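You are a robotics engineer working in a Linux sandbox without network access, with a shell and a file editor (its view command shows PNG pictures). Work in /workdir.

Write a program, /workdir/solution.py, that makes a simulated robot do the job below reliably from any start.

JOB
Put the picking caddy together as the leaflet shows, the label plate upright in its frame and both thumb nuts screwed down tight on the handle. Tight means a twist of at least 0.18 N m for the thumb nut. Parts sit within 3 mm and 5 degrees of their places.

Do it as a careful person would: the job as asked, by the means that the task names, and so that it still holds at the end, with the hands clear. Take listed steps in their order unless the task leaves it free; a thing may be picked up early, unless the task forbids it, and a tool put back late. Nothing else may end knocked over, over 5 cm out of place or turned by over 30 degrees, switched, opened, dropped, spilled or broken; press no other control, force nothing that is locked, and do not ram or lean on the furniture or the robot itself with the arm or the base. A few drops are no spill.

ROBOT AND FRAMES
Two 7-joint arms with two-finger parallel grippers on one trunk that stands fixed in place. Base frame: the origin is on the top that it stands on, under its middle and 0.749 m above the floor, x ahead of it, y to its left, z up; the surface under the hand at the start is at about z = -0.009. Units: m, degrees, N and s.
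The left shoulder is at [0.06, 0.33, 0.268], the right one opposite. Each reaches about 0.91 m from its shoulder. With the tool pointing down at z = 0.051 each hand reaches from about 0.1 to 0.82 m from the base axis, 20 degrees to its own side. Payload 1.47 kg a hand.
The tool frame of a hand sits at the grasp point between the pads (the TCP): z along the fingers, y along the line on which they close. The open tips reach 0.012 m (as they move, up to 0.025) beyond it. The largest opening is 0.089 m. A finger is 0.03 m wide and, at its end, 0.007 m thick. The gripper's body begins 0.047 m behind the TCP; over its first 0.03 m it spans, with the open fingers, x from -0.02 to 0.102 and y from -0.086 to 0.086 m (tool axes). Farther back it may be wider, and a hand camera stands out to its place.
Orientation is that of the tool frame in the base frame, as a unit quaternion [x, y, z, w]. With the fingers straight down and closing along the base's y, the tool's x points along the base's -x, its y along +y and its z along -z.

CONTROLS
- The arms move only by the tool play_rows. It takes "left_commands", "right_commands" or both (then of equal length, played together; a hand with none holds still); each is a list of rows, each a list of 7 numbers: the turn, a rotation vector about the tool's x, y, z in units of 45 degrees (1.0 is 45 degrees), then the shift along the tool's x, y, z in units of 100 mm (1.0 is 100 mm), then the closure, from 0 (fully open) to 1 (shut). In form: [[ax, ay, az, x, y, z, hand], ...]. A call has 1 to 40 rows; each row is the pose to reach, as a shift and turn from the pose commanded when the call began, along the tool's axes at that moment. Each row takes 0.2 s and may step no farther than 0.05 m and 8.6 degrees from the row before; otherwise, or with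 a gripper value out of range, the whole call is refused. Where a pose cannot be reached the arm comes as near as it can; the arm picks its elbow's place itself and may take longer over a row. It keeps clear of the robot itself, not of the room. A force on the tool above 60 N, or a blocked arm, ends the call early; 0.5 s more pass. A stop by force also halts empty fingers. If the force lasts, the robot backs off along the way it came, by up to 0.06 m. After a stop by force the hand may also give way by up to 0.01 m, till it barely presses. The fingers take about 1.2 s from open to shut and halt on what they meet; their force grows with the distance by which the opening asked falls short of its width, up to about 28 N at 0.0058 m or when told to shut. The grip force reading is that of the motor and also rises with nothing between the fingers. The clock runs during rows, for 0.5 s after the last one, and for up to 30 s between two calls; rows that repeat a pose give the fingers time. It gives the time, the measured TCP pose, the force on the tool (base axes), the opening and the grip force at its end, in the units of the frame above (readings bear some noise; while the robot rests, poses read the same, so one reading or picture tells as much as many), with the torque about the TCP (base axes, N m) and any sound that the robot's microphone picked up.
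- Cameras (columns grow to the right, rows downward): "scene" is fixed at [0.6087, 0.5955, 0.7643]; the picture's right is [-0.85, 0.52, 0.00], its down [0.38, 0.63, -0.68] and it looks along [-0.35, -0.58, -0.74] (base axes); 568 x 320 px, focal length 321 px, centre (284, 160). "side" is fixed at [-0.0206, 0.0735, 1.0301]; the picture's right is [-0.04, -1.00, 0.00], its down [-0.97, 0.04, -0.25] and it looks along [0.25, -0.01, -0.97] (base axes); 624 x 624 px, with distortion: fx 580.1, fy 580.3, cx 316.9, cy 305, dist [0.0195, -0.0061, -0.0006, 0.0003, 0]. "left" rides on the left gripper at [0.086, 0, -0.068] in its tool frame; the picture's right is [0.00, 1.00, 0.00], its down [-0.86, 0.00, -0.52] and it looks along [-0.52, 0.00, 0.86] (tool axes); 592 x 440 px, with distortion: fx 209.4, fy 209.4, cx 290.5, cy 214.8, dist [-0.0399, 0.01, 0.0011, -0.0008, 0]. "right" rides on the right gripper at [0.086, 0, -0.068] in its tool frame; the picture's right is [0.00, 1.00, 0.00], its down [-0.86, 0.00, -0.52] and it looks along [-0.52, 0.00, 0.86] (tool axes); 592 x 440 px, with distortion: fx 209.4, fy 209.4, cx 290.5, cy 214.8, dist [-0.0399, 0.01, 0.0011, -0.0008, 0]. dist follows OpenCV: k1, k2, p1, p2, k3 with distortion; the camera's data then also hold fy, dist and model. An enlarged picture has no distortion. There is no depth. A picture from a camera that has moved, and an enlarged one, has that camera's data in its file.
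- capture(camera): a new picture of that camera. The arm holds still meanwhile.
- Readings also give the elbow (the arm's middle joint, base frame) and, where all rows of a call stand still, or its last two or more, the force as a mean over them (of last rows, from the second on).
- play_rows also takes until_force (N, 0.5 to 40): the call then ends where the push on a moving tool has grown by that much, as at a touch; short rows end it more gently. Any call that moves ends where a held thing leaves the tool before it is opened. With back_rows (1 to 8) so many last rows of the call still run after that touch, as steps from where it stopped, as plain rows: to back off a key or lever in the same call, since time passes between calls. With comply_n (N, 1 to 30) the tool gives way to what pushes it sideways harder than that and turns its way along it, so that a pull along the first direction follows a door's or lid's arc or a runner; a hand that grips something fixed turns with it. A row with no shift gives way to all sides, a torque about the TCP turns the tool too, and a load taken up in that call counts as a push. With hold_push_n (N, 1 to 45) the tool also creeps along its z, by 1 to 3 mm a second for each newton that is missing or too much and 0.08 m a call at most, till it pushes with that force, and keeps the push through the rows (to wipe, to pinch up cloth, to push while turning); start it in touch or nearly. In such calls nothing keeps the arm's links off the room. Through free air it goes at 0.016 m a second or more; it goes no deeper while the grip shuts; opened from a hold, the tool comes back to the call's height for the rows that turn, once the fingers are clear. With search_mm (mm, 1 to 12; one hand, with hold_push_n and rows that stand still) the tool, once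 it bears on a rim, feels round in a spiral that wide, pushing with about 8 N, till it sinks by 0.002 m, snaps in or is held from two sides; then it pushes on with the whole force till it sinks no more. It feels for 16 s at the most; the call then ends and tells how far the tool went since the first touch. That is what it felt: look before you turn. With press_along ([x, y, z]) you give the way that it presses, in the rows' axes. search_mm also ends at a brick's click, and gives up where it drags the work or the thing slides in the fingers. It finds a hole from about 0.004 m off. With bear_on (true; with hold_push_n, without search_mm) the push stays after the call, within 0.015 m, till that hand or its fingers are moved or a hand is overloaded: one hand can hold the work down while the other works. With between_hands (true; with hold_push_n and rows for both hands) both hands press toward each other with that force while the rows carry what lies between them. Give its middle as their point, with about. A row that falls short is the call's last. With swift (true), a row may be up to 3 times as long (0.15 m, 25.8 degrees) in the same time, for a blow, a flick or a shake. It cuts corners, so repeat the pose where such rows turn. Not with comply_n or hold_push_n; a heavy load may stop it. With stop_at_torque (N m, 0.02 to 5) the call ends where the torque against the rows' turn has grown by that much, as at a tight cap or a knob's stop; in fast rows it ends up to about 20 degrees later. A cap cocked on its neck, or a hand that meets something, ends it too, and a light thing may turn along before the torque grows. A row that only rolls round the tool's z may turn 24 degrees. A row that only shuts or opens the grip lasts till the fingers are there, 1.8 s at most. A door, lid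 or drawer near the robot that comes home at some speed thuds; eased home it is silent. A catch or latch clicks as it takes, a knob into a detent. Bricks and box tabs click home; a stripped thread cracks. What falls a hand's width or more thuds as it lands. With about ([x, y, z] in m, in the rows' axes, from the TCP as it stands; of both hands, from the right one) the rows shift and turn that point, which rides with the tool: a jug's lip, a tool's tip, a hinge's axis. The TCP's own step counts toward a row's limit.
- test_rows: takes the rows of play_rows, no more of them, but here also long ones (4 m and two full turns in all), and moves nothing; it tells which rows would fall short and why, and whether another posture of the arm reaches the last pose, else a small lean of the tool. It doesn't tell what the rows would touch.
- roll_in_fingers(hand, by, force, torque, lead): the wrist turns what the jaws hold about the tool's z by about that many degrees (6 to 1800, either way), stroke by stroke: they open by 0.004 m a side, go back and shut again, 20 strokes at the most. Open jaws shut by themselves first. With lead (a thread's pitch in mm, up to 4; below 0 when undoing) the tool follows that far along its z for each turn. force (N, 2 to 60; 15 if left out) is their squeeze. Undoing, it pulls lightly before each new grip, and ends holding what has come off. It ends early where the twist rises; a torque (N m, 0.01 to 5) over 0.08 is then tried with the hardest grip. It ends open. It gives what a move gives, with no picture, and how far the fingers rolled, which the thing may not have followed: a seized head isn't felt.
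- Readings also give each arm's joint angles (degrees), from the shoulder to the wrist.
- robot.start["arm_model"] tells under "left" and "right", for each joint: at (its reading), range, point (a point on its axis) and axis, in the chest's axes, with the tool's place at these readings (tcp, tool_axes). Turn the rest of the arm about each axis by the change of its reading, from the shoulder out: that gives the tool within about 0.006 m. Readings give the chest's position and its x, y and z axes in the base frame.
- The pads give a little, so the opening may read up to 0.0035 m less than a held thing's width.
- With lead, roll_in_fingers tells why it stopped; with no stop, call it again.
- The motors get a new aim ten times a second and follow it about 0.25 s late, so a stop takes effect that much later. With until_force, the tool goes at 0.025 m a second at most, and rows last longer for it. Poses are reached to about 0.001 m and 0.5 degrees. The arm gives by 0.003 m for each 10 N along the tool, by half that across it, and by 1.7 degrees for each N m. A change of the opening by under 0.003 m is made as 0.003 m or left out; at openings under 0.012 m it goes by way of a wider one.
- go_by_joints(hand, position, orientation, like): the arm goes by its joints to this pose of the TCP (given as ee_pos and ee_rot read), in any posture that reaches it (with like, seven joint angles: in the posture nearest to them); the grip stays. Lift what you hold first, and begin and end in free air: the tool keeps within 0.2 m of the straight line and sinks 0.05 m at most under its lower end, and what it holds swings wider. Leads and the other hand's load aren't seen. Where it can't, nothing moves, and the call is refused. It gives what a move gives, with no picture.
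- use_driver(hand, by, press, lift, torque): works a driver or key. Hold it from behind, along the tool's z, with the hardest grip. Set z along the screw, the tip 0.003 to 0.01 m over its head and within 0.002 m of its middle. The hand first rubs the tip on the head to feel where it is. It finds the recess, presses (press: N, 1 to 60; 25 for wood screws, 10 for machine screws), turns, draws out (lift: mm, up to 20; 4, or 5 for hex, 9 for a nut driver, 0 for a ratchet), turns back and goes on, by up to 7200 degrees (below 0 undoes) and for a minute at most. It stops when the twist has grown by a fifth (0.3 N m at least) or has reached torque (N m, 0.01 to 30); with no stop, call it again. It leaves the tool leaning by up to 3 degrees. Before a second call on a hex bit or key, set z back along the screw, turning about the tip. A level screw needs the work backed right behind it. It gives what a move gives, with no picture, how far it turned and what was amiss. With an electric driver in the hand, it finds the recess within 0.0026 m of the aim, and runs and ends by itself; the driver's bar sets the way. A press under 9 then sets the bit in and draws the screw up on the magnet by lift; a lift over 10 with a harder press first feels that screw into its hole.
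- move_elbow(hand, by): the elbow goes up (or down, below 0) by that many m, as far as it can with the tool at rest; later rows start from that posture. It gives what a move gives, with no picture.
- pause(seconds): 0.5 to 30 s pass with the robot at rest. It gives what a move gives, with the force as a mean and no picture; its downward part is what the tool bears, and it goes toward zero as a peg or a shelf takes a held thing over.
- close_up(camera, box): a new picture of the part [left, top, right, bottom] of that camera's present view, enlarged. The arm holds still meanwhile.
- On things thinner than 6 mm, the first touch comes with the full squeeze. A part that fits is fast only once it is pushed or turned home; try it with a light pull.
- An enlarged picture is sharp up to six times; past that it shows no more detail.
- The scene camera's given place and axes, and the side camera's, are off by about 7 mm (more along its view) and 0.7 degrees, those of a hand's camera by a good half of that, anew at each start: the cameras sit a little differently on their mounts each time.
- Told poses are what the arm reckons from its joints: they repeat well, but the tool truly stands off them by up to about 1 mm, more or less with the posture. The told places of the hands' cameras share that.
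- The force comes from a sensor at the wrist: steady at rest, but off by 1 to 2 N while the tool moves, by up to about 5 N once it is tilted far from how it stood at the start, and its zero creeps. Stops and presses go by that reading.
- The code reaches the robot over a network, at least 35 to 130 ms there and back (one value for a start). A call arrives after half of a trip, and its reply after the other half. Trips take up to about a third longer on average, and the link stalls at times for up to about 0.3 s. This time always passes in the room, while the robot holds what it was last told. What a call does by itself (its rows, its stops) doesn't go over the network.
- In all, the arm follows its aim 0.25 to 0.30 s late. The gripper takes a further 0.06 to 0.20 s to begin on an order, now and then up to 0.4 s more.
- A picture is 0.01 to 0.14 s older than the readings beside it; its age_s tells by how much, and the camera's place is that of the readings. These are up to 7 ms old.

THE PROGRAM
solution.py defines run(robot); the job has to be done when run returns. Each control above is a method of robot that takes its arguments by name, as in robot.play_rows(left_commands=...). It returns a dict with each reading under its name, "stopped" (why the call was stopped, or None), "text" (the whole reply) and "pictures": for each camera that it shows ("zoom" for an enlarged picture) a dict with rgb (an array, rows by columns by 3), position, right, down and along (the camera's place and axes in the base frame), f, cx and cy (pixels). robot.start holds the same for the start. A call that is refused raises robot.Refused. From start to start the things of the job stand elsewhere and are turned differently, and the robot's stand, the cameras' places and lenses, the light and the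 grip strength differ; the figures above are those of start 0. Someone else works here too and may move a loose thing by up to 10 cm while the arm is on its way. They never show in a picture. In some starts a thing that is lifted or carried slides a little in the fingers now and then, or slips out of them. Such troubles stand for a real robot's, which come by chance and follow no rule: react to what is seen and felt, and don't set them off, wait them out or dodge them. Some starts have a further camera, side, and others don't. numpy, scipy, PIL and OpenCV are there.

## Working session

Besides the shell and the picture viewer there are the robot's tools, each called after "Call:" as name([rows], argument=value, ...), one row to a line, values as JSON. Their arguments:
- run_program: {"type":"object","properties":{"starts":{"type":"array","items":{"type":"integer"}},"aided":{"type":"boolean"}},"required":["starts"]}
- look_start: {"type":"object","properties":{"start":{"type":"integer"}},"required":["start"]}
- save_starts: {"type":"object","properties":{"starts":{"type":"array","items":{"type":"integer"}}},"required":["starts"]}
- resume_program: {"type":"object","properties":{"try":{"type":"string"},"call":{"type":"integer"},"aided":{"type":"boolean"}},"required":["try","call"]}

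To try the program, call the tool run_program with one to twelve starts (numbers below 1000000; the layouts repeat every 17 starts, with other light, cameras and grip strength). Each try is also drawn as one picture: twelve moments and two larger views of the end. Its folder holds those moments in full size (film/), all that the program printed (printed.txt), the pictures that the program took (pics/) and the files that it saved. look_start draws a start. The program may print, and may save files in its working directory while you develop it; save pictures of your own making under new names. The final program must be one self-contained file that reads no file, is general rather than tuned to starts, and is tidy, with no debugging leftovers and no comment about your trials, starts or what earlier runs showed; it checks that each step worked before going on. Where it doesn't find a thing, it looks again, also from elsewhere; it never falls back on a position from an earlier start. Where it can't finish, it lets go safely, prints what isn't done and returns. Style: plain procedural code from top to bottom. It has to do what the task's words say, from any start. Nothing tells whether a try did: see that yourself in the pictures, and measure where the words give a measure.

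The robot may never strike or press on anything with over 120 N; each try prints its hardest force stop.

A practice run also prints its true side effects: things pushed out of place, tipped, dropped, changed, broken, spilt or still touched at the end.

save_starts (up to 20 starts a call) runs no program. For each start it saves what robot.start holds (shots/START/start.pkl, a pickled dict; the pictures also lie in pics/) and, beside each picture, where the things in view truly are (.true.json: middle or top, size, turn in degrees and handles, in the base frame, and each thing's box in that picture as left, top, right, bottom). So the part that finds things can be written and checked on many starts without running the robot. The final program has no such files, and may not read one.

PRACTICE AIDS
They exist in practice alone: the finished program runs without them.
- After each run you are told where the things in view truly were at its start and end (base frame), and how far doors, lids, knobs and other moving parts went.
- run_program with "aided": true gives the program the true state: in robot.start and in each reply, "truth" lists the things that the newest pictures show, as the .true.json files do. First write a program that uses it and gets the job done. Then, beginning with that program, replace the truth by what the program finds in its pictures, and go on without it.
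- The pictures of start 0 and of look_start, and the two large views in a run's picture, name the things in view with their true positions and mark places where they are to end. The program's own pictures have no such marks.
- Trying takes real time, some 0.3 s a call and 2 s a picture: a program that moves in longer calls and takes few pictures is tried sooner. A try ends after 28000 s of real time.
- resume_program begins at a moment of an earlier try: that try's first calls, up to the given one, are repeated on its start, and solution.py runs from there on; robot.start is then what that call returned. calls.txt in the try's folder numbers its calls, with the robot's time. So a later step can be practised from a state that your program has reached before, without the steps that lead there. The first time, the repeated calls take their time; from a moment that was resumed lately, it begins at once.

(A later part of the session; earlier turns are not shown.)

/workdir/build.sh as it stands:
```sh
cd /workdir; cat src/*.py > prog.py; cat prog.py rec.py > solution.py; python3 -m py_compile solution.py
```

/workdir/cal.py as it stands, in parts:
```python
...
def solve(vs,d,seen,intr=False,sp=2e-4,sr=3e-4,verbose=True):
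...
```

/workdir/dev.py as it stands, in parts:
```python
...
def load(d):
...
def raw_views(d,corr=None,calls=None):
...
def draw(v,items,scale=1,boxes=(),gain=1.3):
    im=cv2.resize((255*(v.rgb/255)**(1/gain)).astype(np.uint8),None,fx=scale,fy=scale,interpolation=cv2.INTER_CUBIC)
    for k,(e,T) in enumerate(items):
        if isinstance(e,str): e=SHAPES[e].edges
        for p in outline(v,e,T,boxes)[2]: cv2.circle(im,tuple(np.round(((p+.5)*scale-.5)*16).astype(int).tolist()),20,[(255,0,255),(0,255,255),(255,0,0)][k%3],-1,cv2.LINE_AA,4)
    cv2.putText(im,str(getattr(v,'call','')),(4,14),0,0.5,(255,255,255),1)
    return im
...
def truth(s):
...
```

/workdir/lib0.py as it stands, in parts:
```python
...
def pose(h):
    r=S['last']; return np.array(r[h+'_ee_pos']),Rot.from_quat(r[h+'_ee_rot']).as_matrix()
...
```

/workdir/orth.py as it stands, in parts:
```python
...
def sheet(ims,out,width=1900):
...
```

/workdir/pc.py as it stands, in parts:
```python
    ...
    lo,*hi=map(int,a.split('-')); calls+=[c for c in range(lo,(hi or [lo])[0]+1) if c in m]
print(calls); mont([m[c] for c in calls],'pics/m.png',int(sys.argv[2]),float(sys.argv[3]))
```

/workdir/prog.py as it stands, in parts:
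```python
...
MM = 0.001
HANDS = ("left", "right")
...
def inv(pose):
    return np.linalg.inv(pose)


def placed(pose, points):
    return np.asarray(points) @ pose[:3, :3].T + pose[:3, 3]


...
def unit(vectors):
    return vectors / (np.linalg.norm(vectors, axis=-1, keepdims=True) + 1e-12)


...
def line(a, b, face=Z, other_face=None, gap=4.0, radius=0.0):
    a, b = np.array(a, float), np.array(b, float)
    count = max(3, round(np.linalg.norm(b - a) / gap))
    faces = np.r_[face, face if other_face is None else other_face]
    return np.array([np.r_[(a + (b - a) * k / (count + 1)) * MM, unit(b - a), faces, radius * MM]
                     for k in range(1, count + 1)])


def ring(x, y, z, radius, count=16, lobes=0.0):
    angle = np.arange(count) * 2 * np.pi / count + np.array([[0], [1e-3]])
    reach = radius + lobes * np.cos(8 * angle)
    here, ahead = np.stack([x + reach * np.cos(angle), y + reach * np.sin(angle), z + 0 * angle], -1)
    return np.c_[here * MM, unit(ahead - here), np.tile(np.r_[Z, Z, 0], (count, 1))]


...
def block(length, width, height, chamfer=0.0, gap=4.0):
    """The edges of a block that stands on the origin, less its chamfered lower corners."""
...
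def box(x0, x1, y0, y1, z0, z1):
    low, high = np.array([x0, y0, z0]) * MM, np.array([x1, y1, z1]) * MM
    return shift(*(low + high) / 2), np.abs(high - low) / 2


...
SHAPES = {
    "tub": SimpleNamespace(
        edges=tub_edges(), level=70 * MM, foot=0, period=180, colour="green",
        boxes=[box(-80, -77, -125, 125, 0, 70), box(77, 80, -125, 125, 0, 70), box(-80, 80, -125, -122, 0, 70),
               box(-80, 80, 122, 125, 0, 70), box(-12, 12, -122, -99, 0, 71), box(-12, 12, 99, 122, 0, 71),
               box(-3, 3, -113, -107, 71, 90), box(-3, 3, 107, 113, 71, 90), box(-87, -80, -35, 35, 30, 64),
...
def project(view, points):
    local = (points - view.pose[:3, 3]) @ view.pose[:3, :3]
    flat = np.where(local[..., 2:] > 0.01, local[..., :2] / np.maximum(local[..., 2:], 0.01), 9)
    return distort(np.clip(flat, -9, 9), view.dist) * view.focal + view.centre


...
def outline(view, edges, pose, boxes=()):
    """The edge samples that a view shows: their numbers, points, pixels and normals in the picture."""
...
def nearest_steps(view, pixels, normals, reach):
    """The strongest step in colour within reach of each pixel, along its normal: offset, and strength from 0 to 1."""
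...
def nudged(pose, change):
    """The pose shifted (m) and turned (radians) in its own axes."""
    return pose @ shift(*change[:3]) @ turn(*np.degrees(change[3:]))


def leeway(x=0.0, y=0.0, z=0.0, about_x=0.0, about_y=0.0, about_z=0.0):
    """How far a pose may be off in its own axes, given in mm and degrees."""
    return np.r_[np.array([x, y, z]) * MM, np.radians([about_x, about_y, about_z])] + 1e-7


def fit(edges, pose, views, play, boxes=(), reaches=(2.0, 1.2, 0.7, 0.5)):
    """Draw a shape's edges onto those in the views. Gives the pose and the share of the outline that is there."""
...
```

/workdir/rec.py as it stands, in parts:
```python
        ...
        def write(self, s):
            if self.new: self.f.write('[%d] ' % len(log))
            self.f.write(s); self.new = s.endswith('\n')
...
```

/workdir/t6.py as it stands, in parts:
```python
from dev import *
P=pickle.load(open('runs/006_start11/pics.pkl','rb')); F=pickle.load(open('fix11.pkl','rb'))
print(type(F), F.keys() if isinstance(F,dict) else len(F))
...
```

```bash
cd /workdir && cat >> dev.py <<'E'
def corr_of(d):
    import re
    L=[l for l in open(d+'/log.txt') if 'marks' in l]; c={}
    for h,l in zip(HANDS,L):
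        a,b=[np.array(x.split(),float) for x in re.findall(r'\[([-\d\. ]+)\]',l)[1:]]; c[h]=nudged(np.eye(4),np.r_[a*1e-3,np.radians(b)])
    return c
def refits(d,kinds):
    N=[n for n in pickle.load(open(d+'/notes.pkl','rb')) if n[1]=='refit']; 
    V={v.call:v for v in raw_views(d,corr_of(d),{c for n in N if n[2] in kinds for c in range(n[0]-n[4]+1,n[0]+1)})}
    out=[]
    for k,n in enumerate(N):
        if n[2] in kinds: out.append(SimpleNamespace(call=n[0],kind=n[2],hand=n[3],views=[V[c] for c in range(n[0]-n[4]+1,n[0]+1) if c in V],before=n[5],pose=n[6],tub=n[7],boxes=n[8],prev=N[k-1][2],d=d))
    return out
E
cat > t8.py <<'E'
from dev import *
np.set_printoptions(precision=2)
G={}
for s in (-1,1):
    for name,e,out in [('xout',line((s*79.9,-118,69.6),(s*79.9,118,69.6),-s*X,gap=8),s*X),('yout',line((-73,s*124.9,69.6),(73,s*124.9,69.6),-s*Y,gap=8),s*Y),
       ('xin',line((s*77.1,-118,69.6),(s*77.1,118,69.6),s*X,gap=8),s*X),('yin',np.vstack([line((e*14,s*122.1,69.6),(e*73,s*122.1,69.6),s*Y,gap=8) for e in (-1,1)]),s*Y),
       ('xout2',line((s*79.9,-118,69.6),(s*79.9,118,69.6),s*X,gap=8),s*X),
       ('postf',line((-12,s*99,71),(12,s*99,71)),s*Y),('stud',ring(0,s*110,90,2.1,8),s*Y)]+[('posts',line((e*12,s*99,71),(e*12,s*120,71)),e*X) for e in (-1,1)]:
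        G.setdefault(name,[]).append((e,out))
names=list(G); E=np.vstack([e for n in names for e,o in G[n]]); O=np.vstack([np.tile(o,(len(e),1)) for n in names for e,o in G[n]]); I=np.concatenate([[k]*len(e) for k,n in enumerate(names) for e,o in G[n]])
data=[]
for d in sorted(glob.glob('runs/011_*')):
    s=int(d.split('start')[1])
    if s in (1,11): continue
    tz=truth(s)['nut'][0][2,3]
    for r in refits(d,['tub']):
        if r.prev=='nut': continue
        P=r.pose.copy(); P[2,3]=tz; P,_=fit(E,P,r.views,leeway(2,2,0,0,0,.5),r.boxes)
        A=[];b=[];w=[];g=[]
        for v in r.views:
            idx,pts,px,nr=outline(v,E,P,r.boxes)
            if not len(idx): continue
            dep=(pts-v.pose[:3,3])@v.pose[:3,2]; k=1e-3*v.focal[0]/dep
            m,st=nearest_steps(v,px,nr,1.3*k)
            sl=np.stack([((project(v,pts+1e-5*a)-px)*nr).sum(1)*1e2/k for a in P[:3,:3].T],1)
            a=np.zeros((len(idx),2*len(names)+4)); a[np.arange(len(idx)),2*I[idx]]=(sl*O[idx]).sum(1); a[np.arange(len(idx)),2*I[idx]+1]=sl[:,2]
            a[:,-4:-1]=sl; a[:,-1]=np.cross(E[idx,:3],sl)[:,2]*10
            A.append(a);b.append(m/k);w.append(st);g.append(I[idx])
        data.append([np.concatenate(x) for x in (A,b,w,g)])
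n=2*len(names); x=np.zeros(n); loc=[np.zeros(4)]*len(data)
for it in range(6):
    H=np.eye(n); f=np.zeros(n); keep=[]
    for (A,b,w,g),l in zip(data,loc):
        ww=w/(1+((b-A@np.r_[x,l])/0.3)**2); M=A.T@(A*ww[:,None]); v=A.T@(ww*b); C=np.linalg.inv(M[n:,n:]+np.diag([.01,.01,3,.01]))
        H+=M[:n,:n]-M[:n,n:]@C@M[n:,:n]; f+=v[:n]-M[:n,n:]@C@v[n:]; keep.append((C,M,v))
    x=np.linalg.solve(H,f); loc=[C@(v[n:]-M[n:,:n]@x) for C,M,v in keep]
res=np.concatenate([b-A@np.r_[x,l] for (A,b,w,g),l in zip(data,loc)]); g=np.concatenate([d[3] for d in data]); w=np.concatenate([d[2] for d in data])
for k,nm in enumerate(names): print(nm,x[2*k:2*k+2],(g==k).sum(),'strength %.2f'%w[g==k].mean(),'res',np.percentile(res[(g==k)&(w>.3)],[10,25,50,75,90]))
print(np.std(loc,0),np.mean(loc,0))
E
python3 t8.py
```

```text
xout [ 0.06 -0.64] 2982 strength 0.91 res [-0.15 -0.06  0.01  0.07  0.16]
yout [-0.03 -0.49] 2361 strength 0.84 res [-0.14 -0.06 -0.01  0.05  0.11]
xin [-0.02 -0.48] 927 strength 0.86 res [-0.27 -0.13  0.03  0.51  0.76]/workdir/t8.py:38: RuntimeWarning: Mean of empty slice.
  for k,nm in enumerate(names): print(nm,x[2*k:2*k+2],(g==k).sum(),'strength %.2f'%w[g==k].mean(),'res',np.percentile(res[(g==k)&(w>.3)],[10,25,50,75,90]))
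numpy/_core/_methods.py:144: RuntimeWarning: invalid value encountered in divide
  ret = ret.dtype.type(ret / rcount)
Traceback (most recent call last):
  File "/workdir/t8.py", line 38, in <module>
    for k,nm in enumerate(names): print(nm,x[2*k:2*k+2],(g==k).sum(),'strength %.2f'%w[g==k].mean(),'res',np.percentile(res[(g==k)&(w>.3)],[10,25,50,75,90]))
                                                                                                          ~~~~~~~~~~~~~^^^^^^^^^^^^^^^^^^^^^^^^^^^^^^^^^^^^^
IndexError: index -1 is out of bounds for axis 0 with size 0
```

```bash
cd /workdir && python3 - <<'E'
s=open('t8.py').read()
i=s.index('names=list(G)')
head,body=s[:i],s[i:]
body=body.replace("refits(d,['tub'])","refits(d,[kind])").replace("        if r.prev=='nut': continue\n","        if kind!='tub' and (r.before[2,3]>tz+0.02 or r.prev=='tub'): continue\n        if r.prev=='nut' and s in (0,9,15): continue\n").replace("P[2,3]=tz;","P[2,3]=tz+SHAPES[kind].foot;").replace("for k,nm in enumerate(names): print(","for k,nm in enumerate(names):\n  if (g==k).sum()>5: print(").replace("        data.append(","        if A: data.append(")
head+='''kind=sys.argv[1]
def rad(e,c=(0,0)): return unit((e[:,:3]-[c[0]*MM,c[1]*MM,0])*[1,1,0])
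if kind=='nut':
    G={n:[(e[k:k+1],rad(e)[k]) for k in range(len(e))] for n,e in [('lobes',ring(0,0,14.3,13.3,48,1.0)),('brass',ring(0,0,16,5.8)),('hole',ring(0,0,16,3.2))]}
if kind=='handle':
    G={}
    for s in (-1,1):
        for name,e,out in [('side',line((-120,s*13,6),(120,s*13,6),Z),s*Y),('end',line((s*124,-12,6),(s*124,12,6),Z),s*X),('low',line((-120,s*13,0),(120,s*13,0),s*Y),s*Y),('hole',ring(s*110,0,6,3.75),s*X),('tube',line((-36,0,56),(36,0,56),Z,-Z,6,s*8),-s*Y)]:
            G.setdefault(name,[]).append((e,out))
    if len(sys.argv)>2: G['hole']=[(e[k:k+1],rad(e,(s*110,0))[k]) for s in (-1,1) for e in [ring(s*110,0,6,3.75)] for k in range(16)]
if kind in('label','divider','partition'):
    L,W,H=SHAPES[kind].size/MM; G={}
    for s in (-1,1):
        for name,e,out in [('side',line((-L/2,s*W/2,H),(L/2,s*W/2,H),Z),s*Y),('end',line((s*L/2,-W/2,H),(s*L/2,W/2,H),Z),s*X),('cham',line((s*L/2,-W/2,5),(s*L/2,W/2,5),s*X),0*X)]:
            G.setdefault(name,[]).append((e,out))
'''
open('t8.py','w').write(head+body)
E
(python3 t8.py tub; python3 t8.py nut; python3 t8.py partition) > a.txt 2>&1 & (python3 t8.py handle; python3 t8.py handle r; python3 t8.py label;  python3 t8.py divider) > b.txt 2>&1; wait; cat a.txt b.txt | cut -c1-200
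```

```text
xout [ 0.07 -0.65] 3500 strength 0.90 res [-0.16 -0.07  0.01  0.07  0.16]
yout [ 0.03 -0.55] 2411 strength 0.84 res [-0.14 -0.06 -0.01  0.05  0.12]
xin [-0.07 -0.54] 1032 strength 0.87 res [-0.24 -0.13  0.02  0.46  0.78]
yin [ 0.26 -0.2 ] 180 strength 0.93 res [-0.13 -0.04  0.04  0.11  0.25]
xout2 [-0.22  1.3 ] 857 strength 0.88 res [-0.47 -0.3  -0.    0.19  0.4 ]
postf [0.45 0.07] 697 strength 0.95 res [-0.48 -0.1   0.02  0.14  0.28]
stud [ 0.09 -0.23] 985 strength 0.88 res [-0.34 -0.21 -0.12 -0.03  0.07]
posts [-0.21  0.5 ] 1376 strength 0.95 res [-0.38 -0.14 -0.01  0.08  0.17]
[0.22 0.27 0.43 0.14] [ 0.1   0.02 -0.    0.02]
lobes [0.23 0.18] 912 strength 0.81 res [-0.22 -0.13 -0.    0.15  0.26]
brass [ 0.   -0.29] 304 strength 0.87 res [-0.05 -0.02  0.01  0.03  0.04]
hole [-0.04 -0.32] 304 strength 0.89 res [-0.09 -0.03  0.01  0.04  0.06]
[0.15 0.12 0.05 0.24] [-0.05  0.05 -0.01  0.08]
side [-0.   -0.01] 608 strength 0.93 res [-0.13 -0.06 -0.01  0.06  0.18]
end [-0.16 -0.17] 36 strength 0.92 res [-0.36 -0.05 -0.    0.08  0.34]
[0.05 0.02 0.1  0.02] [ 0.18 -0.01 -0.01  0.  ]
side [-0.2   0.17] 1249 strength 0.93 res [-0.15 -0.08 -0.    0.08  0.2 ]
end [-0.29 -0.1 ] 114 strength 0.83 res [-0.14 -0.07 -0.    0.04  0.16]
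hole [-0.07 -0.15] 311 strength 0.79 res [-0.65 -0.11  0.    0.11  0.16]
tube [-0.04 -0.1 ] 242 strength 0.85 res [-0.12 -0.07 -0.    0.1   0.22]
[0.17 0.04 0.26 0.06] [-0.06  0.02 -0.01  0.  ]
side [-0.2   0.16] 1249 strength 0.93 res [-0.15 -0.08 -0.    0.08  0.2 ]
end [-0.22 -0.18] 114 strength 0.83 res [-0.14 -0.07 -0.01  0.04  0.16]
hole [ 0.02 -0.26] 311 strength 0.79 res [-0.67 -0.13 -0.02  0.08  0.14]
tube [-0.04 -0.1 ] 242 strength 0.85 res [-0.12 -0.07 -0.    0.1   0.22]
[0.13 0.04 0.26 0.06] [-0.05  0.02 -0.01  0.  ]
side [-0.02  0.01] 300 strength 0.95 res [-0.14 -0.05  0.01  0.05  0.11]
end [-0.43  0.27] 60 strength 0.92 res [-0.19 -0.08 -0.01  0.07  0.28]
cham [ 0.   -0.21] 30 strength 0.91 res [-0.08 -0.04 -0.01  0.09  0.13]
[0.22 0.01 0.05 0.06] [-0.02 -0.    0.   -0.01]
side [ 0.02 -0.01] 1440 strength 0.94 res [-0.14 -0.07 -0.    0.06  0.13]
end [-0.37  0.3 ] 240 strength 0.95 res [-0.21 -0.05  0.02  0.08  0.32]
cham [ 0.   -0.19] 120 strength 0.93 res [-0.17 -0.11 -0.04  0.08  0.11]
[0.31 0.02 0.07 0.04] [ 0.01  0.    0.   -0.02]
```

```bash
cd /workdir && cat > t9.py <<'E'
from dev import *
import cal
from orth import ortho
P=pickle.load(open('runs/006_start11/pics.pkl','rb')); F=pickle.load(open('fix11.pkl','rb'))
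d='runs/011_start4'; N=[n for n in pickle.load(open(d+'/notes.pkl','rb')) if n[1]=='refit']
T=truth(4); tub=[n[6] for n in N if n[2]=='tub'][0]; tub[2,3]=T['nut'][0][2,3]
R=refits(d,['divider','label','partition','tub'])
def edges_of(b):
    c,h=b; e=block(*(2*h/MM),gap=2); e[:,2]-=h[2]; e[:,:3]=placed(c,e[:,:3]); return e
ims=[]
for r in [r for r in R if r.kind!='tub' and r.prev!='tub'][:6:1]:
    if r.kind=='divider' and len(ims)>2: continue
    ims.append(draw(r.views[0],[(edges_of(box(-20,20,-17,17,-5,14)),r.pose)],0.8,gain=1.6))
V=raw_views(d,corr_of(d),range(1,47))
rails=[box(-97, -81, -95, 95, 0, 20), box(81, 97, -95, 95, 0, 20),box(-50, 50, -142, -126, 0, 20), box(-50, 50, 126, 142, 0, 20)]
for r in [r for r in R if r.kind=='tub' and r.prev in('nut','label')]:
    for v in r.views[:2]: ims.append(draw(v,[(np.vstack([edges_of(b) for b in rails]),r.pose)],0.8,gain=1.6))
sheet(ims[:8],'pics/m.png',1910)
E
python3 t9.py; grep -B4 "not where" runs/011_start11/log.txt | cut -c1-200
```

```text
[240]   spy off [-2.1 -0.8  1.4] tilt 0 in tub [ -0.6  -2.8 124.5] [0.087, 0.152] 0.016
[244]   refit handle 2 [-1.43  0.55 15.2 ] [-0.    4.38  0.17] 0.41 0.88
[246]  plan nut right 4.6 [ 0.32 76.57  0.03 97.6   1.52 14.92] [ 0.3  42.03  0.1  88.   11.49  9.65]
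[248]   refit nut 1 [-0.58  0.5   0.11] [ 0.    0.   -0.25] 0.35 0.67
[248] SETBACK nut it is not where it was [ 0.1334 -0.0216  0.061 ]
```

View /workdir/pics/m.png

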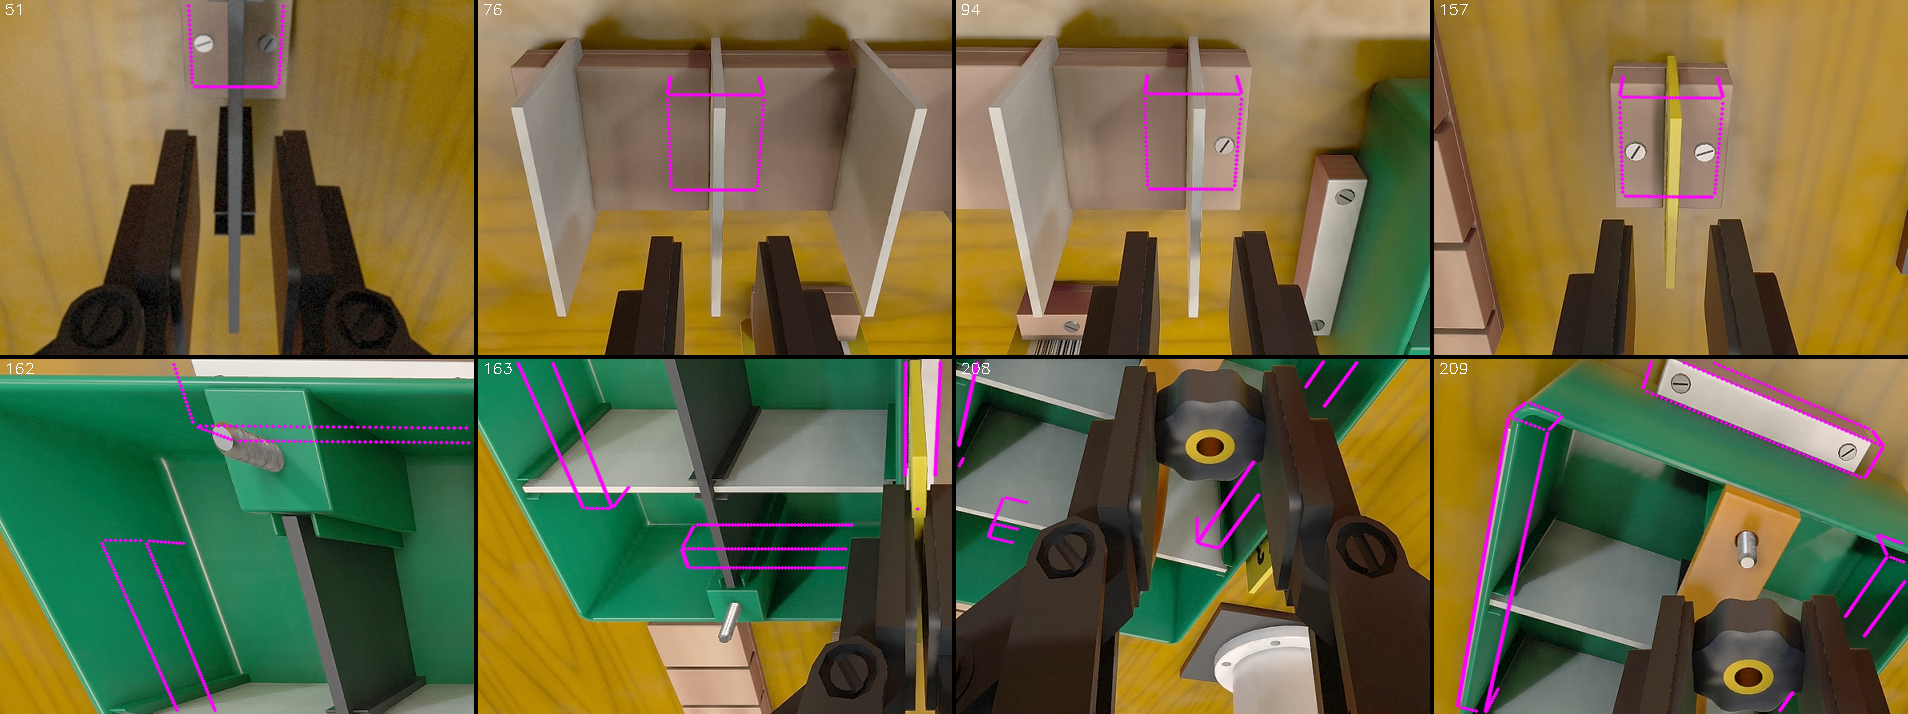

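```bash
cd /workdir && ls && wc -l src/*.py && cat src/10_base.py src/20_shapes.py src/25_vision.py
```

```text
__pycache__
a.txt
b.txt
build.sh
cal.py
dev.py
fingers_old.py
fix11.pkl
lib0.py
mont.py
orth.py
pc.py
pics
prog.py
rec.py
runs
shots
solution.py
src
start0
summ.py
t1.py
t2.py
t3.py
t4.py
t5.py
t6.py
t7.py
t8.py
t9.py
tab.py
   64 src/10_base.py
  138 src/20_shapes.py
  192 src/25_vision.py
   75 src/27_find.py
   78 src/30_motion.py
  109 src/40_plan.py
  110 src/50_look.py
   89 src/90_run.py
  855 total
"""Put the picking caddy together: partition, dividers, label, handle, thumb nuts."""
from itertools import product
from types import SimpleNamespace

import cv2
import numpy as np
from scipy.optimize import least_squares
from scipy.spatial.transform import Rotation

MM = 0.001
HANDS = ("left", "right")
OTHER = {"left": "right", "right": "left"}
SIDE = {"left": 1, "right": -1}
SHOULDER = {"left": np.array([0.06, 0.33]), "right": np.array([0.06, -0.33])}
WIDEST = 0.0888


class Setback(Exception):
    """A step did not come out as it should."""


# ---------------------------------------------------------------- poses (4 x 4 matrices)

def shift(x=0.0, y=0.0, z=0.0):
    pose = np.eye(4)
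    pose[:3, 3] = x, y, z
    return pose


def turn(x=0.0, y=0.0, z=0.0):
    """The pose for a rotation vector in degrees."""
    pose = np.eye(4)
    pose[:3, :3] = Rotation.from_rotvec([x, y, z], degrees=True).as_matrix()
    return pose


def twist(pose):
    """The rotation vector of a pose, in degrees."""
    return Rotation.from_matrix(pose[:3, :3]).as_rotvec(degrees=True)


def inv(pose):
    return np.linalg.inv(pose)


def placed(pose, points):
    return np.asarray(points) @ pose[:3, :3].T + pose[:3, 3]


def heading(pose):
    return np.degrees(np.arctan2(pose[1, 0], pose[0, 0]))


def apart(a, b):
    """Distance and angle between two poses."""
    return np.linalg.norm(a[:3, 3] - b[:3, 3]), np.linalg.norm(twist(inv(a) @ b))


def unit(vectors):
    return vectors / (np.linalg.norm(vectors, axis=-1, keepdims=True) + 1e-12)


DOWN = turn(y=180)
MOUNT = shift(0.087, 0, -0.068) @ turn(y=-31) @ turn(z=90)


# ---------------------------------------------------------------- shapes (entered in mm)
# An edge sample is a row of: point, direction, the normals of its two faces, and a radius
# (for the outline of a round bar about that line). A box is a pose and three half sizes.

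X, Y, Z = np.eye(3)


def line(a, b, face=Z, other_face=None, gap=4.0, radius=0.0):
    a, b = np.array(a, float), np.array(b, float)
    count = max(3, round(np.linalg.norm(b - a) / gap))
    faces = np.r_[face, face if other_face is None else other_face]
    return np.array([np.r_[(a + (b - a) * k / (count + 1)) * MM, unit(b - a), faces, radius * MM]
                     for k in range(1, count + 1)])


def ring(x, y, z, radius, count=16, lobes=0.0):
    angle = np.arange(count) * 2 * np.pi / count + np.array([[0], [1e-3]])
    reach = radius + lobes * np.cos(8 * angle)
    here, ahead = np.stack([x + reach * np.cos(angle), y + reach * np.sin(angle), z + 0 * angle], -1)
    return np.c_[here * MM, unit(ahead - here), np.tile(np.r_[Z, Z, 0], (count, 1))]


def bar(a, b, radius, gap=6.0):
    return np.vstack([line(a, b, Z, -Z, gap, side * radius) for side in (-1, 1)])


def block(length, width, height, chamfer=0.0, gap=4.0):
    """The edges of a block that stands on the origin, less its chamfered lower corners."""
    x, y, edges = length / 2, width / 2, []
    for s in (-1, 1):
        edges += [line((-x, s * y, height), (x, s * y, height), Z, s * Y, gap),
                  line((s * x, -y, height), (s * x, y, height), Z, s * X, gap / 2),
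                  line((chamfer - x, s * y, 0), (x - chamfer, s * y, 0), -Z, s * Y, gap)]
        if height > 10:
            edges += [line((e * x, s * y, chamfer), (e * x, s * y, height), e * X, s * Y, gap) for e in (-1, 1)]
    return np.vstack(edges)


def box(x0, x1, y0, y1, z0, z1):
    low, high = np.array([x0, y0, z0]) * MM, np.array([x1, y1, z1]) * MM
    return shift(*(low + high) / 2), np.abs(high - low) / 2


def moved(pose, boxes):
    return [(pose @ centre, half) for centre, half in boxes]


def tub_edges():
    edges = []
    for s in (-1, 1):
        edges += [line((s * 79.9, -118, 69.6), (s * 79.9, 118, 69.6), -s * X, gap=8),
                  line((-73, s * 124.9, 69.6), (73, s * 124.9, 69.6), -s * Y, gap=8),
                  line((-12, s * 99, 71), (12, s * 99, 71)), ring(0, s * 110, 90, 2.1, 8)]
        edges += [line((e * 12, s * 99, 71), (e * 12, s * 120, 71)) for e in (-1, 1)]
    return np.vstack(edges)


def handle_edges():
    edges = [block(248, 26, 6, gap=10), bar((-36, 0, 56), (36, 0, 56), 8)]
    for s in (-1, 1):
        edges += [ring(s * 110, 0, 6, 3.75), bar((s * 57, 0, 8), (s * 53.5, 0, 40), 7.5)]
    return np.vstack(edges)


def leaflet_edges():
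    corners = [(-210, -96, 3), (210, -96, 3), (210, 43, 264), (-210, 43, 264)]
    return np.vstack([line(corners[k - 1], corners[k], Z, -Z, 15) for k in range(4)])


def tip_reach(opening):
    """How far the finger tips stand beyond the TCP, in m."""
    return np.sqrt(0.055 ** 2 - (opening / 2 - 0.010) ** 2) - 0.030


def hand_boxes(opening):
    """The fingers and the body of a hand, and last its camera and the stalk of that."""
    y, tip, boxes = opening / 2 / MM, tip_reach(opening) / MM, []
    for s in (-1, 1):
        boxes += [box(-15, 15, s * y, s * (y + 6.5), tip - 45, tip),
                  box(-10, 10, s * y, s * (y + 13), tip - 45, tip - 12),
                  box(-14, 14, s * y, s * (y + 18), tip - 62, tip - 38),
                  box(-14, 14, s * (y + 5), s * (y + 31), tip - 75, tip - 48),
                  box(-14, 14, s * (y + 20), s * (52 + 0.78 * y), tip - 88, tip - 58)]
    return boxes + [box(-22, 26, -52, 52, -80, -43), box(-57, 38, -52, 52, -175, -79),
                    box(-50, 50, -50, 50, -290, -175), box(72, 110, -14, 14, -97, -61), box(35, 85, -6, 6, -125, -88)]


def plate_shape(length, thickness, height, colour, bite):
    return SimpleNamespace(
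        top=height * MM, width=thickness * MM, opening=18 * MM, bite=bite * MM,
        edges=block(length, thickness, height, 5), size=np.array([length, thickness, height]) * MM,
        boxes=[box(-length / 2, length / 2, -thickness / 2, thickness / 2, 0, height)],
        level=height * MM, foot=5 * MM, period=180, colour=colour,
        spots=np.array(list(product(np.linspace(-0.42, 0.42, 7) * length, [0], [height - 2, height - 5]))) * MM)


SHAPES = {
    "tub": SimpleNamespace(
        edges=tub_edges(), level=70 * MM, foot=0, period=180, colour="green",
        boxes=[box(-80, -77, -125, 125, 0, 70), box(77, 80, -125, 125, 0, 70), box(-80, 80, -125, -122, 0, 70),
               box(-80, 80, 122, 125, 0, 70), box(-12, 12, -122, -99, 0, 71), box(-12, 12, 99, 122, 0, 71),
               box(-3, 3, -113, -107, 71, 90), box(-3, 3, 107, 113, 71, 90), box(-87, -80, -35, 35, 30, 64),
               box(-97, -81, -95, 95, 0, 20), box(81, 97, -95, 95, 0, 20),
               box(-50, 50, -142, -126, 0, 20), box(-50, 50, 126, 142, 0, 20)],
        spots=np.array(list(product([-77, 77], range(-110, 111, 44), [62]))
                       + list(product(range(-66, 67, 44), [-122, 122], [62]))) * MM),
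    "leaflet": SimpleNamespace(
        edges=leaflet_edges(), level=3 * MM, foot=0, period=360, colour="light",
        boxes=moved(shift(0, -0.096, 0) @ turn(x=62), [box(-210, 210, 0, 300, -4, 3)])
        + [box(-150, 150, -20, 96, 0, 140)],
        spots=np.array([(x, -96 + 139 * k, 3 + 261 * k) for x, k in product(range(-200, 201, 80), (0.07, 0.5, 0.97))]) * MM),
    "partition": plate_shape(196, 4, 67, "dark", 24),
    "divider": plate_shape(74, 3, 64, "light", 22),
    "label": plate_shape(61, 3, 50, "yellow", 12),
    "handle": SimpleNamespace(
        edges=handle_edges(), level=6 * MM, foot=0, period=180, colour="orange",
        top=64 * MM, width=16 * MM, opening=36 * MM, bite=22 * MM,
        boxes=[box(-124, 124, -13, 13, 0, 6), box(-56, 56, -8, 8, 48, 64), box(-65, -47, -8, 8, 4, 50),
               box(47, 65, -8, 8, 4, 50)],
        spots=np.array(list(product((-119, -98, -80, 80, 98, 119), (-6, 6), [6])) + [(-25, 0, 56), (25, 0, 56)]) * MM),
    "nut": SimpleNamespace(
        edges=np.vstack([ring(0, 0, 14.3, 13.3, 48, 1.0), ring(0, 0, 16, 5.8), ring(0, 0, 16, 3.2)]),
        level=15 * MM, foot=0, period=45, colour="dark", boxes=[box(-13, 13, -13, 13, 0, 14)],
        top=16 * MM, width=27 * MM, opening=40 * MM, bite=13 * MM,
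        spots=ring(0, 0, 15, 9.5, 12)[:, :3]),
}

# The arms' columns and the camera pole, which hide things.
STAND = [box(15, 105, 285, 375, 0, 300), box(15, 105, -375, -285, 0, 300), box(-45, 45, -45, 45, 0, 70),
         box(-90, 90, -30, 30, 70, 120), box(-20, 20, -20, 20, 120, 900)]

# Where the parts belong, in the tub's frame, in the leaflet's order.
SEATS = ([("partition", shift(z=4 * MM) @ turn(z=90))]
         + [("divider", shift(x * MM, y * MM, 4 * MM)) for y, x in product((-42, 42), (39.7, -39.7))]
         + [("label", shift(-83 * MM, 0, 34 * MM) @ turn(z=90)), ("handle", shift(z=72 * MM) @ turn(z=90))]
         + [("nut", shift(0, y * MM, 78 * MM)) for y in (-110, 110)])


# ---------------------------------------------------------------- cameras

def distort(points, dist):
    x, y = points[..., 0], points[..., 1]
    r2 = np.minimum(x * x + y * y, 6)
    gain = 1 + r2 * (dist[0] + r2 * (dist[1] + r2 * dist[4]))
    return np.stack([x * gain + 2 * dist[2] * x * y + dist[3] * (r2 + 2 * x * x),
                     y * gain + 2 * dist[3] * x * y + dist[2] * (r2 + 2 * y * y)], -1)


def project(view, points):
    local = (points - view.pose[:3, 3]) @ view.pose[:3, :3]
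    flat = np.where(local[..., 2:] > 0.01, local[..., :2] / np.maximum(local[..., 2:], 0.01), 9)
    return distort(np.clip(flat, -9, 9), view.dist) * view.focal + view.centre


def make_view(picture, hand_pose, opening, correction):
    pose = shift(*picture["position"])
    axes = np.column_stack([picture["right"], picture["down"], picture["along"]])
    pose[:3, :3] = Rotation.from_matrix(axes).as_matrix()
    return SimpleNamespace(
        rgb=picture["rgb"], pose=pose @ correction, tool=hand_pose, opening=opening,
        image=cv2.GaussianBlur(picture["rgb"].astype(np.float32), (0, 0), 0.7),
        focal=np.array([picture["f"], picture.get("fy", picture["f"])]),
        centre=np.array([picture["cx"], picture["cy"]]) - 0.5, dist=picture.get("dist", np.zeros(5)))


def sample(image, pixels):
    grid = pixels.reshape(len(pixels), -1, 2).astype(np.float32)
    values = cv2.remap(image, grid, None, cv2.INTER_LINEAR, borderMode=cv2.BORDER_REPLICATE)
    return values.reshape(pixels.shape[:-1] + image.shape[2:])


def in_sight(view, points, boxes=(), margin=1 * MM):
    """Which points lie in the picture, hidden neither by the hand nor by one of the boxes."""
    pixels = project(view, points)
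    seen = np.all((pixels > 3) & (pixels < np.array(view.rgb.shape[1::-1]) - 4), -1)
    own = [(centre, half + margin) for centre, half in moved(view.tool, hand_boxes(view.opening)[:-2])]
    rays, clear = points[seen] - view.pose[:3, 3], True
    for centre, half in own + list(boxes):
        eye = placed(inv(centre), view.pose[:3, 3])[:, None]
        step = 1 / (centre[:3, :3].T @ rays.T + 1e-12)
        slack = np.abs(step) * half[:, None]
        enter, leave = (-eye * step - slack).max(0), (-eye * step + slack).min(0)
        clear = clear & ((enter > leave) | (enter > 0.99) | (leave < 0))
    seen[seen] = clear
    return seen


# ---------------------------------------------------------------- fitting shapes to pictures

def outline(view, edges, pose, boxes=()):
    """The edge samples that a view shows: their numbers, points, pixels and normals in the picture."""
    points = placed(pose, edges[:, :3])
    along, face, other_face = (edges[:, k:k + 3] @ pose[:3, :3].T for k in (3, 6, 9))
    sight = unit(view.pose[:3, 3] - points)
    points = points + edges[:, 12:] * unit(np.cross(along, sight))
    facing = np.maximum((face * sight).sum(1), (other_face * sight).sum(1)) > 0.01
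    index = np.flatnonzero(facing & (np.abs((along * sight).sum(1)) < 0.985) & in_sight(view, points, boxes))
    pixels = project(view, points[index])
    ahead = unit(project(view, points[index] + 1e-4 * along[index]) - pixels)
    return index, points[index], pixels, ahead[:, ::-1] * [-1, 1]


def nearest_steps(view, pixels, normals, reach):
    """The strongest step in colour within reach of each pixel, along its normal: offset, and strength from 0 to 1."""
    offsets = np.arange(-int(reach.max()) - 3, int(reach.max()) + 4.0)
    grid = (pixels[:, None, None] + offsets[:, None, None] * normals[:, None, None]
            + np.arange(-2.0, 3)[:, None] * (normals[:, ::-1] * [-1, 1])[:, None, None])
    colour = sample(view.image, grid).mean(2)
    step = np.linalg.norm(colour[:, 2:] - colour[:, :-2], axis=-1)
    before, here, after, offsets = step[:, :-2], step[:, 1:-1], step[:, 2:], offsets[2:-2]
    where = offsets + 0.5 * (after - before) / np.maximum(2 * here - before - after, 1e-6)
    strength = here ** 2 / (here ** 2 + (6 + 0.08 * colour[:, 2:-2].mean(-1)) ** 2)
    strength *= (here >= before) & (here > after) & (np.abs(where) <= reach[:, None])
    best = np.argmax(strength * here ** 0.3 * np.exp(-(offsets / reach[:, None]) ** 2), 1)[:, None]
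    strength = np.take_along_axis(strength, best, 1)[:, 0]
    return np.where(strength > 0, np.take_along_axis(where, best, 1)[:, 0], 0), strength


def nudged(pose, change):
    """The pose shifted (m) and turned (radians) in its own axes."""
    return pose @ shift(*change[:3]) @ turn(*np.degrees(change[3:]))


def leeway(x=0.0, y=0.0, z=0.0, about_x=0.0, about_y=0.0, about_z=0.0):
    """How far a pose may be off in its own axes, given in mm and degrees."""
    return np.r_[np.array([x, y, z]) * MM, np.radians([about_x, about_y, about_z])] + 1e-7


def fit(edges, pose, views, play, boxes=(), reaches=(2.0, 1.2, 0.7, 0.5)):
    """Draw a shape's edges onto those in the views. Gives the pose and the share of the outline that is there."""
    start, total, support = pose, np.zeros(6), 0.0
    for reach in reaches:
        slopes, misses, weights, scales = [], [], [], []
        for view in views:
            _, points, pixels, normals = outline(view, edges, pose, boxes)
            if len(points) == 0:
                continue
            depth = (points - view.pose[:3, 3]) @ view.pose[:3, 2]
            span = np.maximum(reach * MM * view.focal[0] / depth, 1.2 + reach)
            miss, strength = nearest_steps(view, pixels, normals, span)
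            slope = np.stack([((project(view, points + 1e-5 * axis) - pixels) * normals).sum(1) * 1e5
                              for axis in pose[:3, :3].T], 1)
            slopes.append(np.c_[slope, np.cross(placed(inv(pose), points), slope)])
            misses.append(miss)
            weights.append(strength)
            scales.append(span / 2)
        if not slopes:
            return pose, 0.0
        slope, miss, strength, scale = (np.concatenate(part) for part in (slopes, misses, weights, scales))
        change = np.zeros(6)
        for slack in (2.0, 1.0, 0.7):
            weight = strength / (1 + ((miss - slope @ change) / (slack * scale)) ** 2) / scale
            normal = slope.T @ (slope * weight[:, None]) + np.diag(play ** -2.0)
            change = np.linalg.solve(normal, slope.T @ (weight * miss) - total / play ** 2)
        total += change
        pose = nudged(start, total)
        support = (strength * np.exp(-((miss - slope @ change) / scale) ** 2)).sum() / (len(miss) + 5)
    return pose, support


# ---------------------------------------------------------------- calibrating a hand camera

def dome_rays(pixels):
    """The directions that the pixels of a stereographic picture of the lower half space stand for."""
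    flat = (pixels - 500) / 460
    square = (flat ** 2).sum(-1, keepdims=True)
    return np.concatenate([2 * flat, square - 1], -1) / (1 + square)


def dome_picture(view):
    """A view turned to the base's axes, as local contrast, and the mask of what it shows."""
    rays = dome_rays(np.stack(np.meshgrid(np.arange(1000.0), np.arange(1000.0)), -1)) + view.pose[:3, 3]
    grey = sample(np.log(view.image.mean(2) + 20), project(view, rays))
    grey = cv2.GaussianBlur(grey, (0, 0), 0.7) - cv2.GaussianBlur(grey, (0, 0), 4)
    grey /= np.sqrt(cv2.GaussianBlur(grey * grey, (0, 0), 8) + 0.03 ** 2)
    mask = cv2.resize(in_sight(view, rays[2::5, 2::5], margin=6 * MM).astype(np.uint8), (1000, 1000))
    return np.clip(128 + 45 * grey, 0, 255).astype(np.uint8), cv2.erode(mask, np.ones((19, 19)))


def common_marks(views):
    """Marks followed through several views: their rays in each camera's axes, and where each is seen."""
    images, masks = zip(*(dome_picture(view) for view in views))
    tracks = []
    for i, view in enumerate(views):
        marks = cv2.goodFeaturesToTrack(images[i], 150, 0.05, 10, mask=masks[i], blockSize=7)[:, 0]
        rays = dome_rays(marks.astype(float))
        guess = view.pose[:3, 3] + rays * view.pose[2, 3] / np.maximum(-rays[:, 2:], 0.4)
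        track = np.full((len(marks), len(views), 2), np.nan)
        for j, other in enumerate(views):
            ray = unit(guess - other.pose[:3, 3])
            start = (500 + 460 * ray[:, :2] / (1 - ray[:, 2:])).astype(np.float32)
            found, ok, _ = cv2.calcOpticalFlowPyrLK(images[i], images[j], marks, start, winSize=(13, 13),
                                                    maxLevel=2, flags=cv2.OPTFLOW_USE_INITIAL_FLOW)
            for k in np.flatnonzero(ok[:, 0] & sample(masks[j], found) & (np.abs(found - 500).max(1) < 490)):
                patches = cv2.getRectSubPix(images[i], (15, 15), marks[k]), cv2.getRectSubPix(images[j], (15, 15), found[k])
                if cv2.matchTemplate(*patches, cv2.TM_CCOEFF_NORMED)[0, 0] > 0.85:
                    track[k, j] = found[k]
        tracks.append(track)
    tracks = np.concatenate(tracks)
    tracks = tracks[np.isfinite(tracks[..., 0]).sum(1) >= 3]
    axes = np.array([view.pose[:3, :3] for view in views])
    return np.einsum("mvi,vij->mvj", dome_rays(np.nan_to_num(tracks)), axes), np.isfinite(tracks[..., 0])


def calibrate(views):
    """The correction to a hand camera's place that makes its views agree, and the marks that they show."""
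    rays, seen = common_marks(views)
    poses = np.array([view.pose for view in views])
    prior = np.r_[leeway(5, 5, 8, 0.6, 0.6, 0.6), np.tile(leeway(0.2, 0.2, 0.2, 0.02, 0.02, 0.02), len(views))]

    def intersect(errors):
        errors = errors[:6] + errors[6:].reshape(-1, 6)
        eyes = poses[:, :3, 3] + np.einsum("vij,vj->vi", poses[:, :3, :3], errors[:, :3])
        axes = poses[:, :3, :3] @ Rotation.from_rotvec(errors[:, 3:]).as_matrix()
        sight = np.einsum("vij,mvj->mvi", axes, rays) * seen[..., None]
        spread = np.eye(3) * (seen.sum(1) + 1e-9)[:, None, None] - sight.transpose(0, 2, 1) @ sight
        pull = seen @ eyes - (sight * (sight * eyes).sum(-1, keepdims=True)).sum(1)
        marks = np.linalg.solve(spread, pull[..., None]).transpose(0, 2, 1)
        return marks[:, 0], (unit(marks - eyes) - sight) * seen[..., None] * views[0].focal[0]

    errors = np.zeros(len(prior))
    for limit in (8, 3, 1.2, 0.7):
        good = np.linalg.norm(intersect(errors)[1], axis=-1).max(1) < limit
        rays, seen = rays[good], seen[good]
        errors = least_squares(lambda e: np.r_[2 * intersect(e)[1][seen].ravel(), e / prior], errors,
                               x_scale=prior, loss="soft_l1", max_nfev=6).x
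    print("marks", len(seen), (errors[:3] * 1e3).round(1), np.degrees(errors[3:6]).round(2))  # DEBUG
    return nudged(np.eye(4), errors[:6]), intersect(errors)[0]
```

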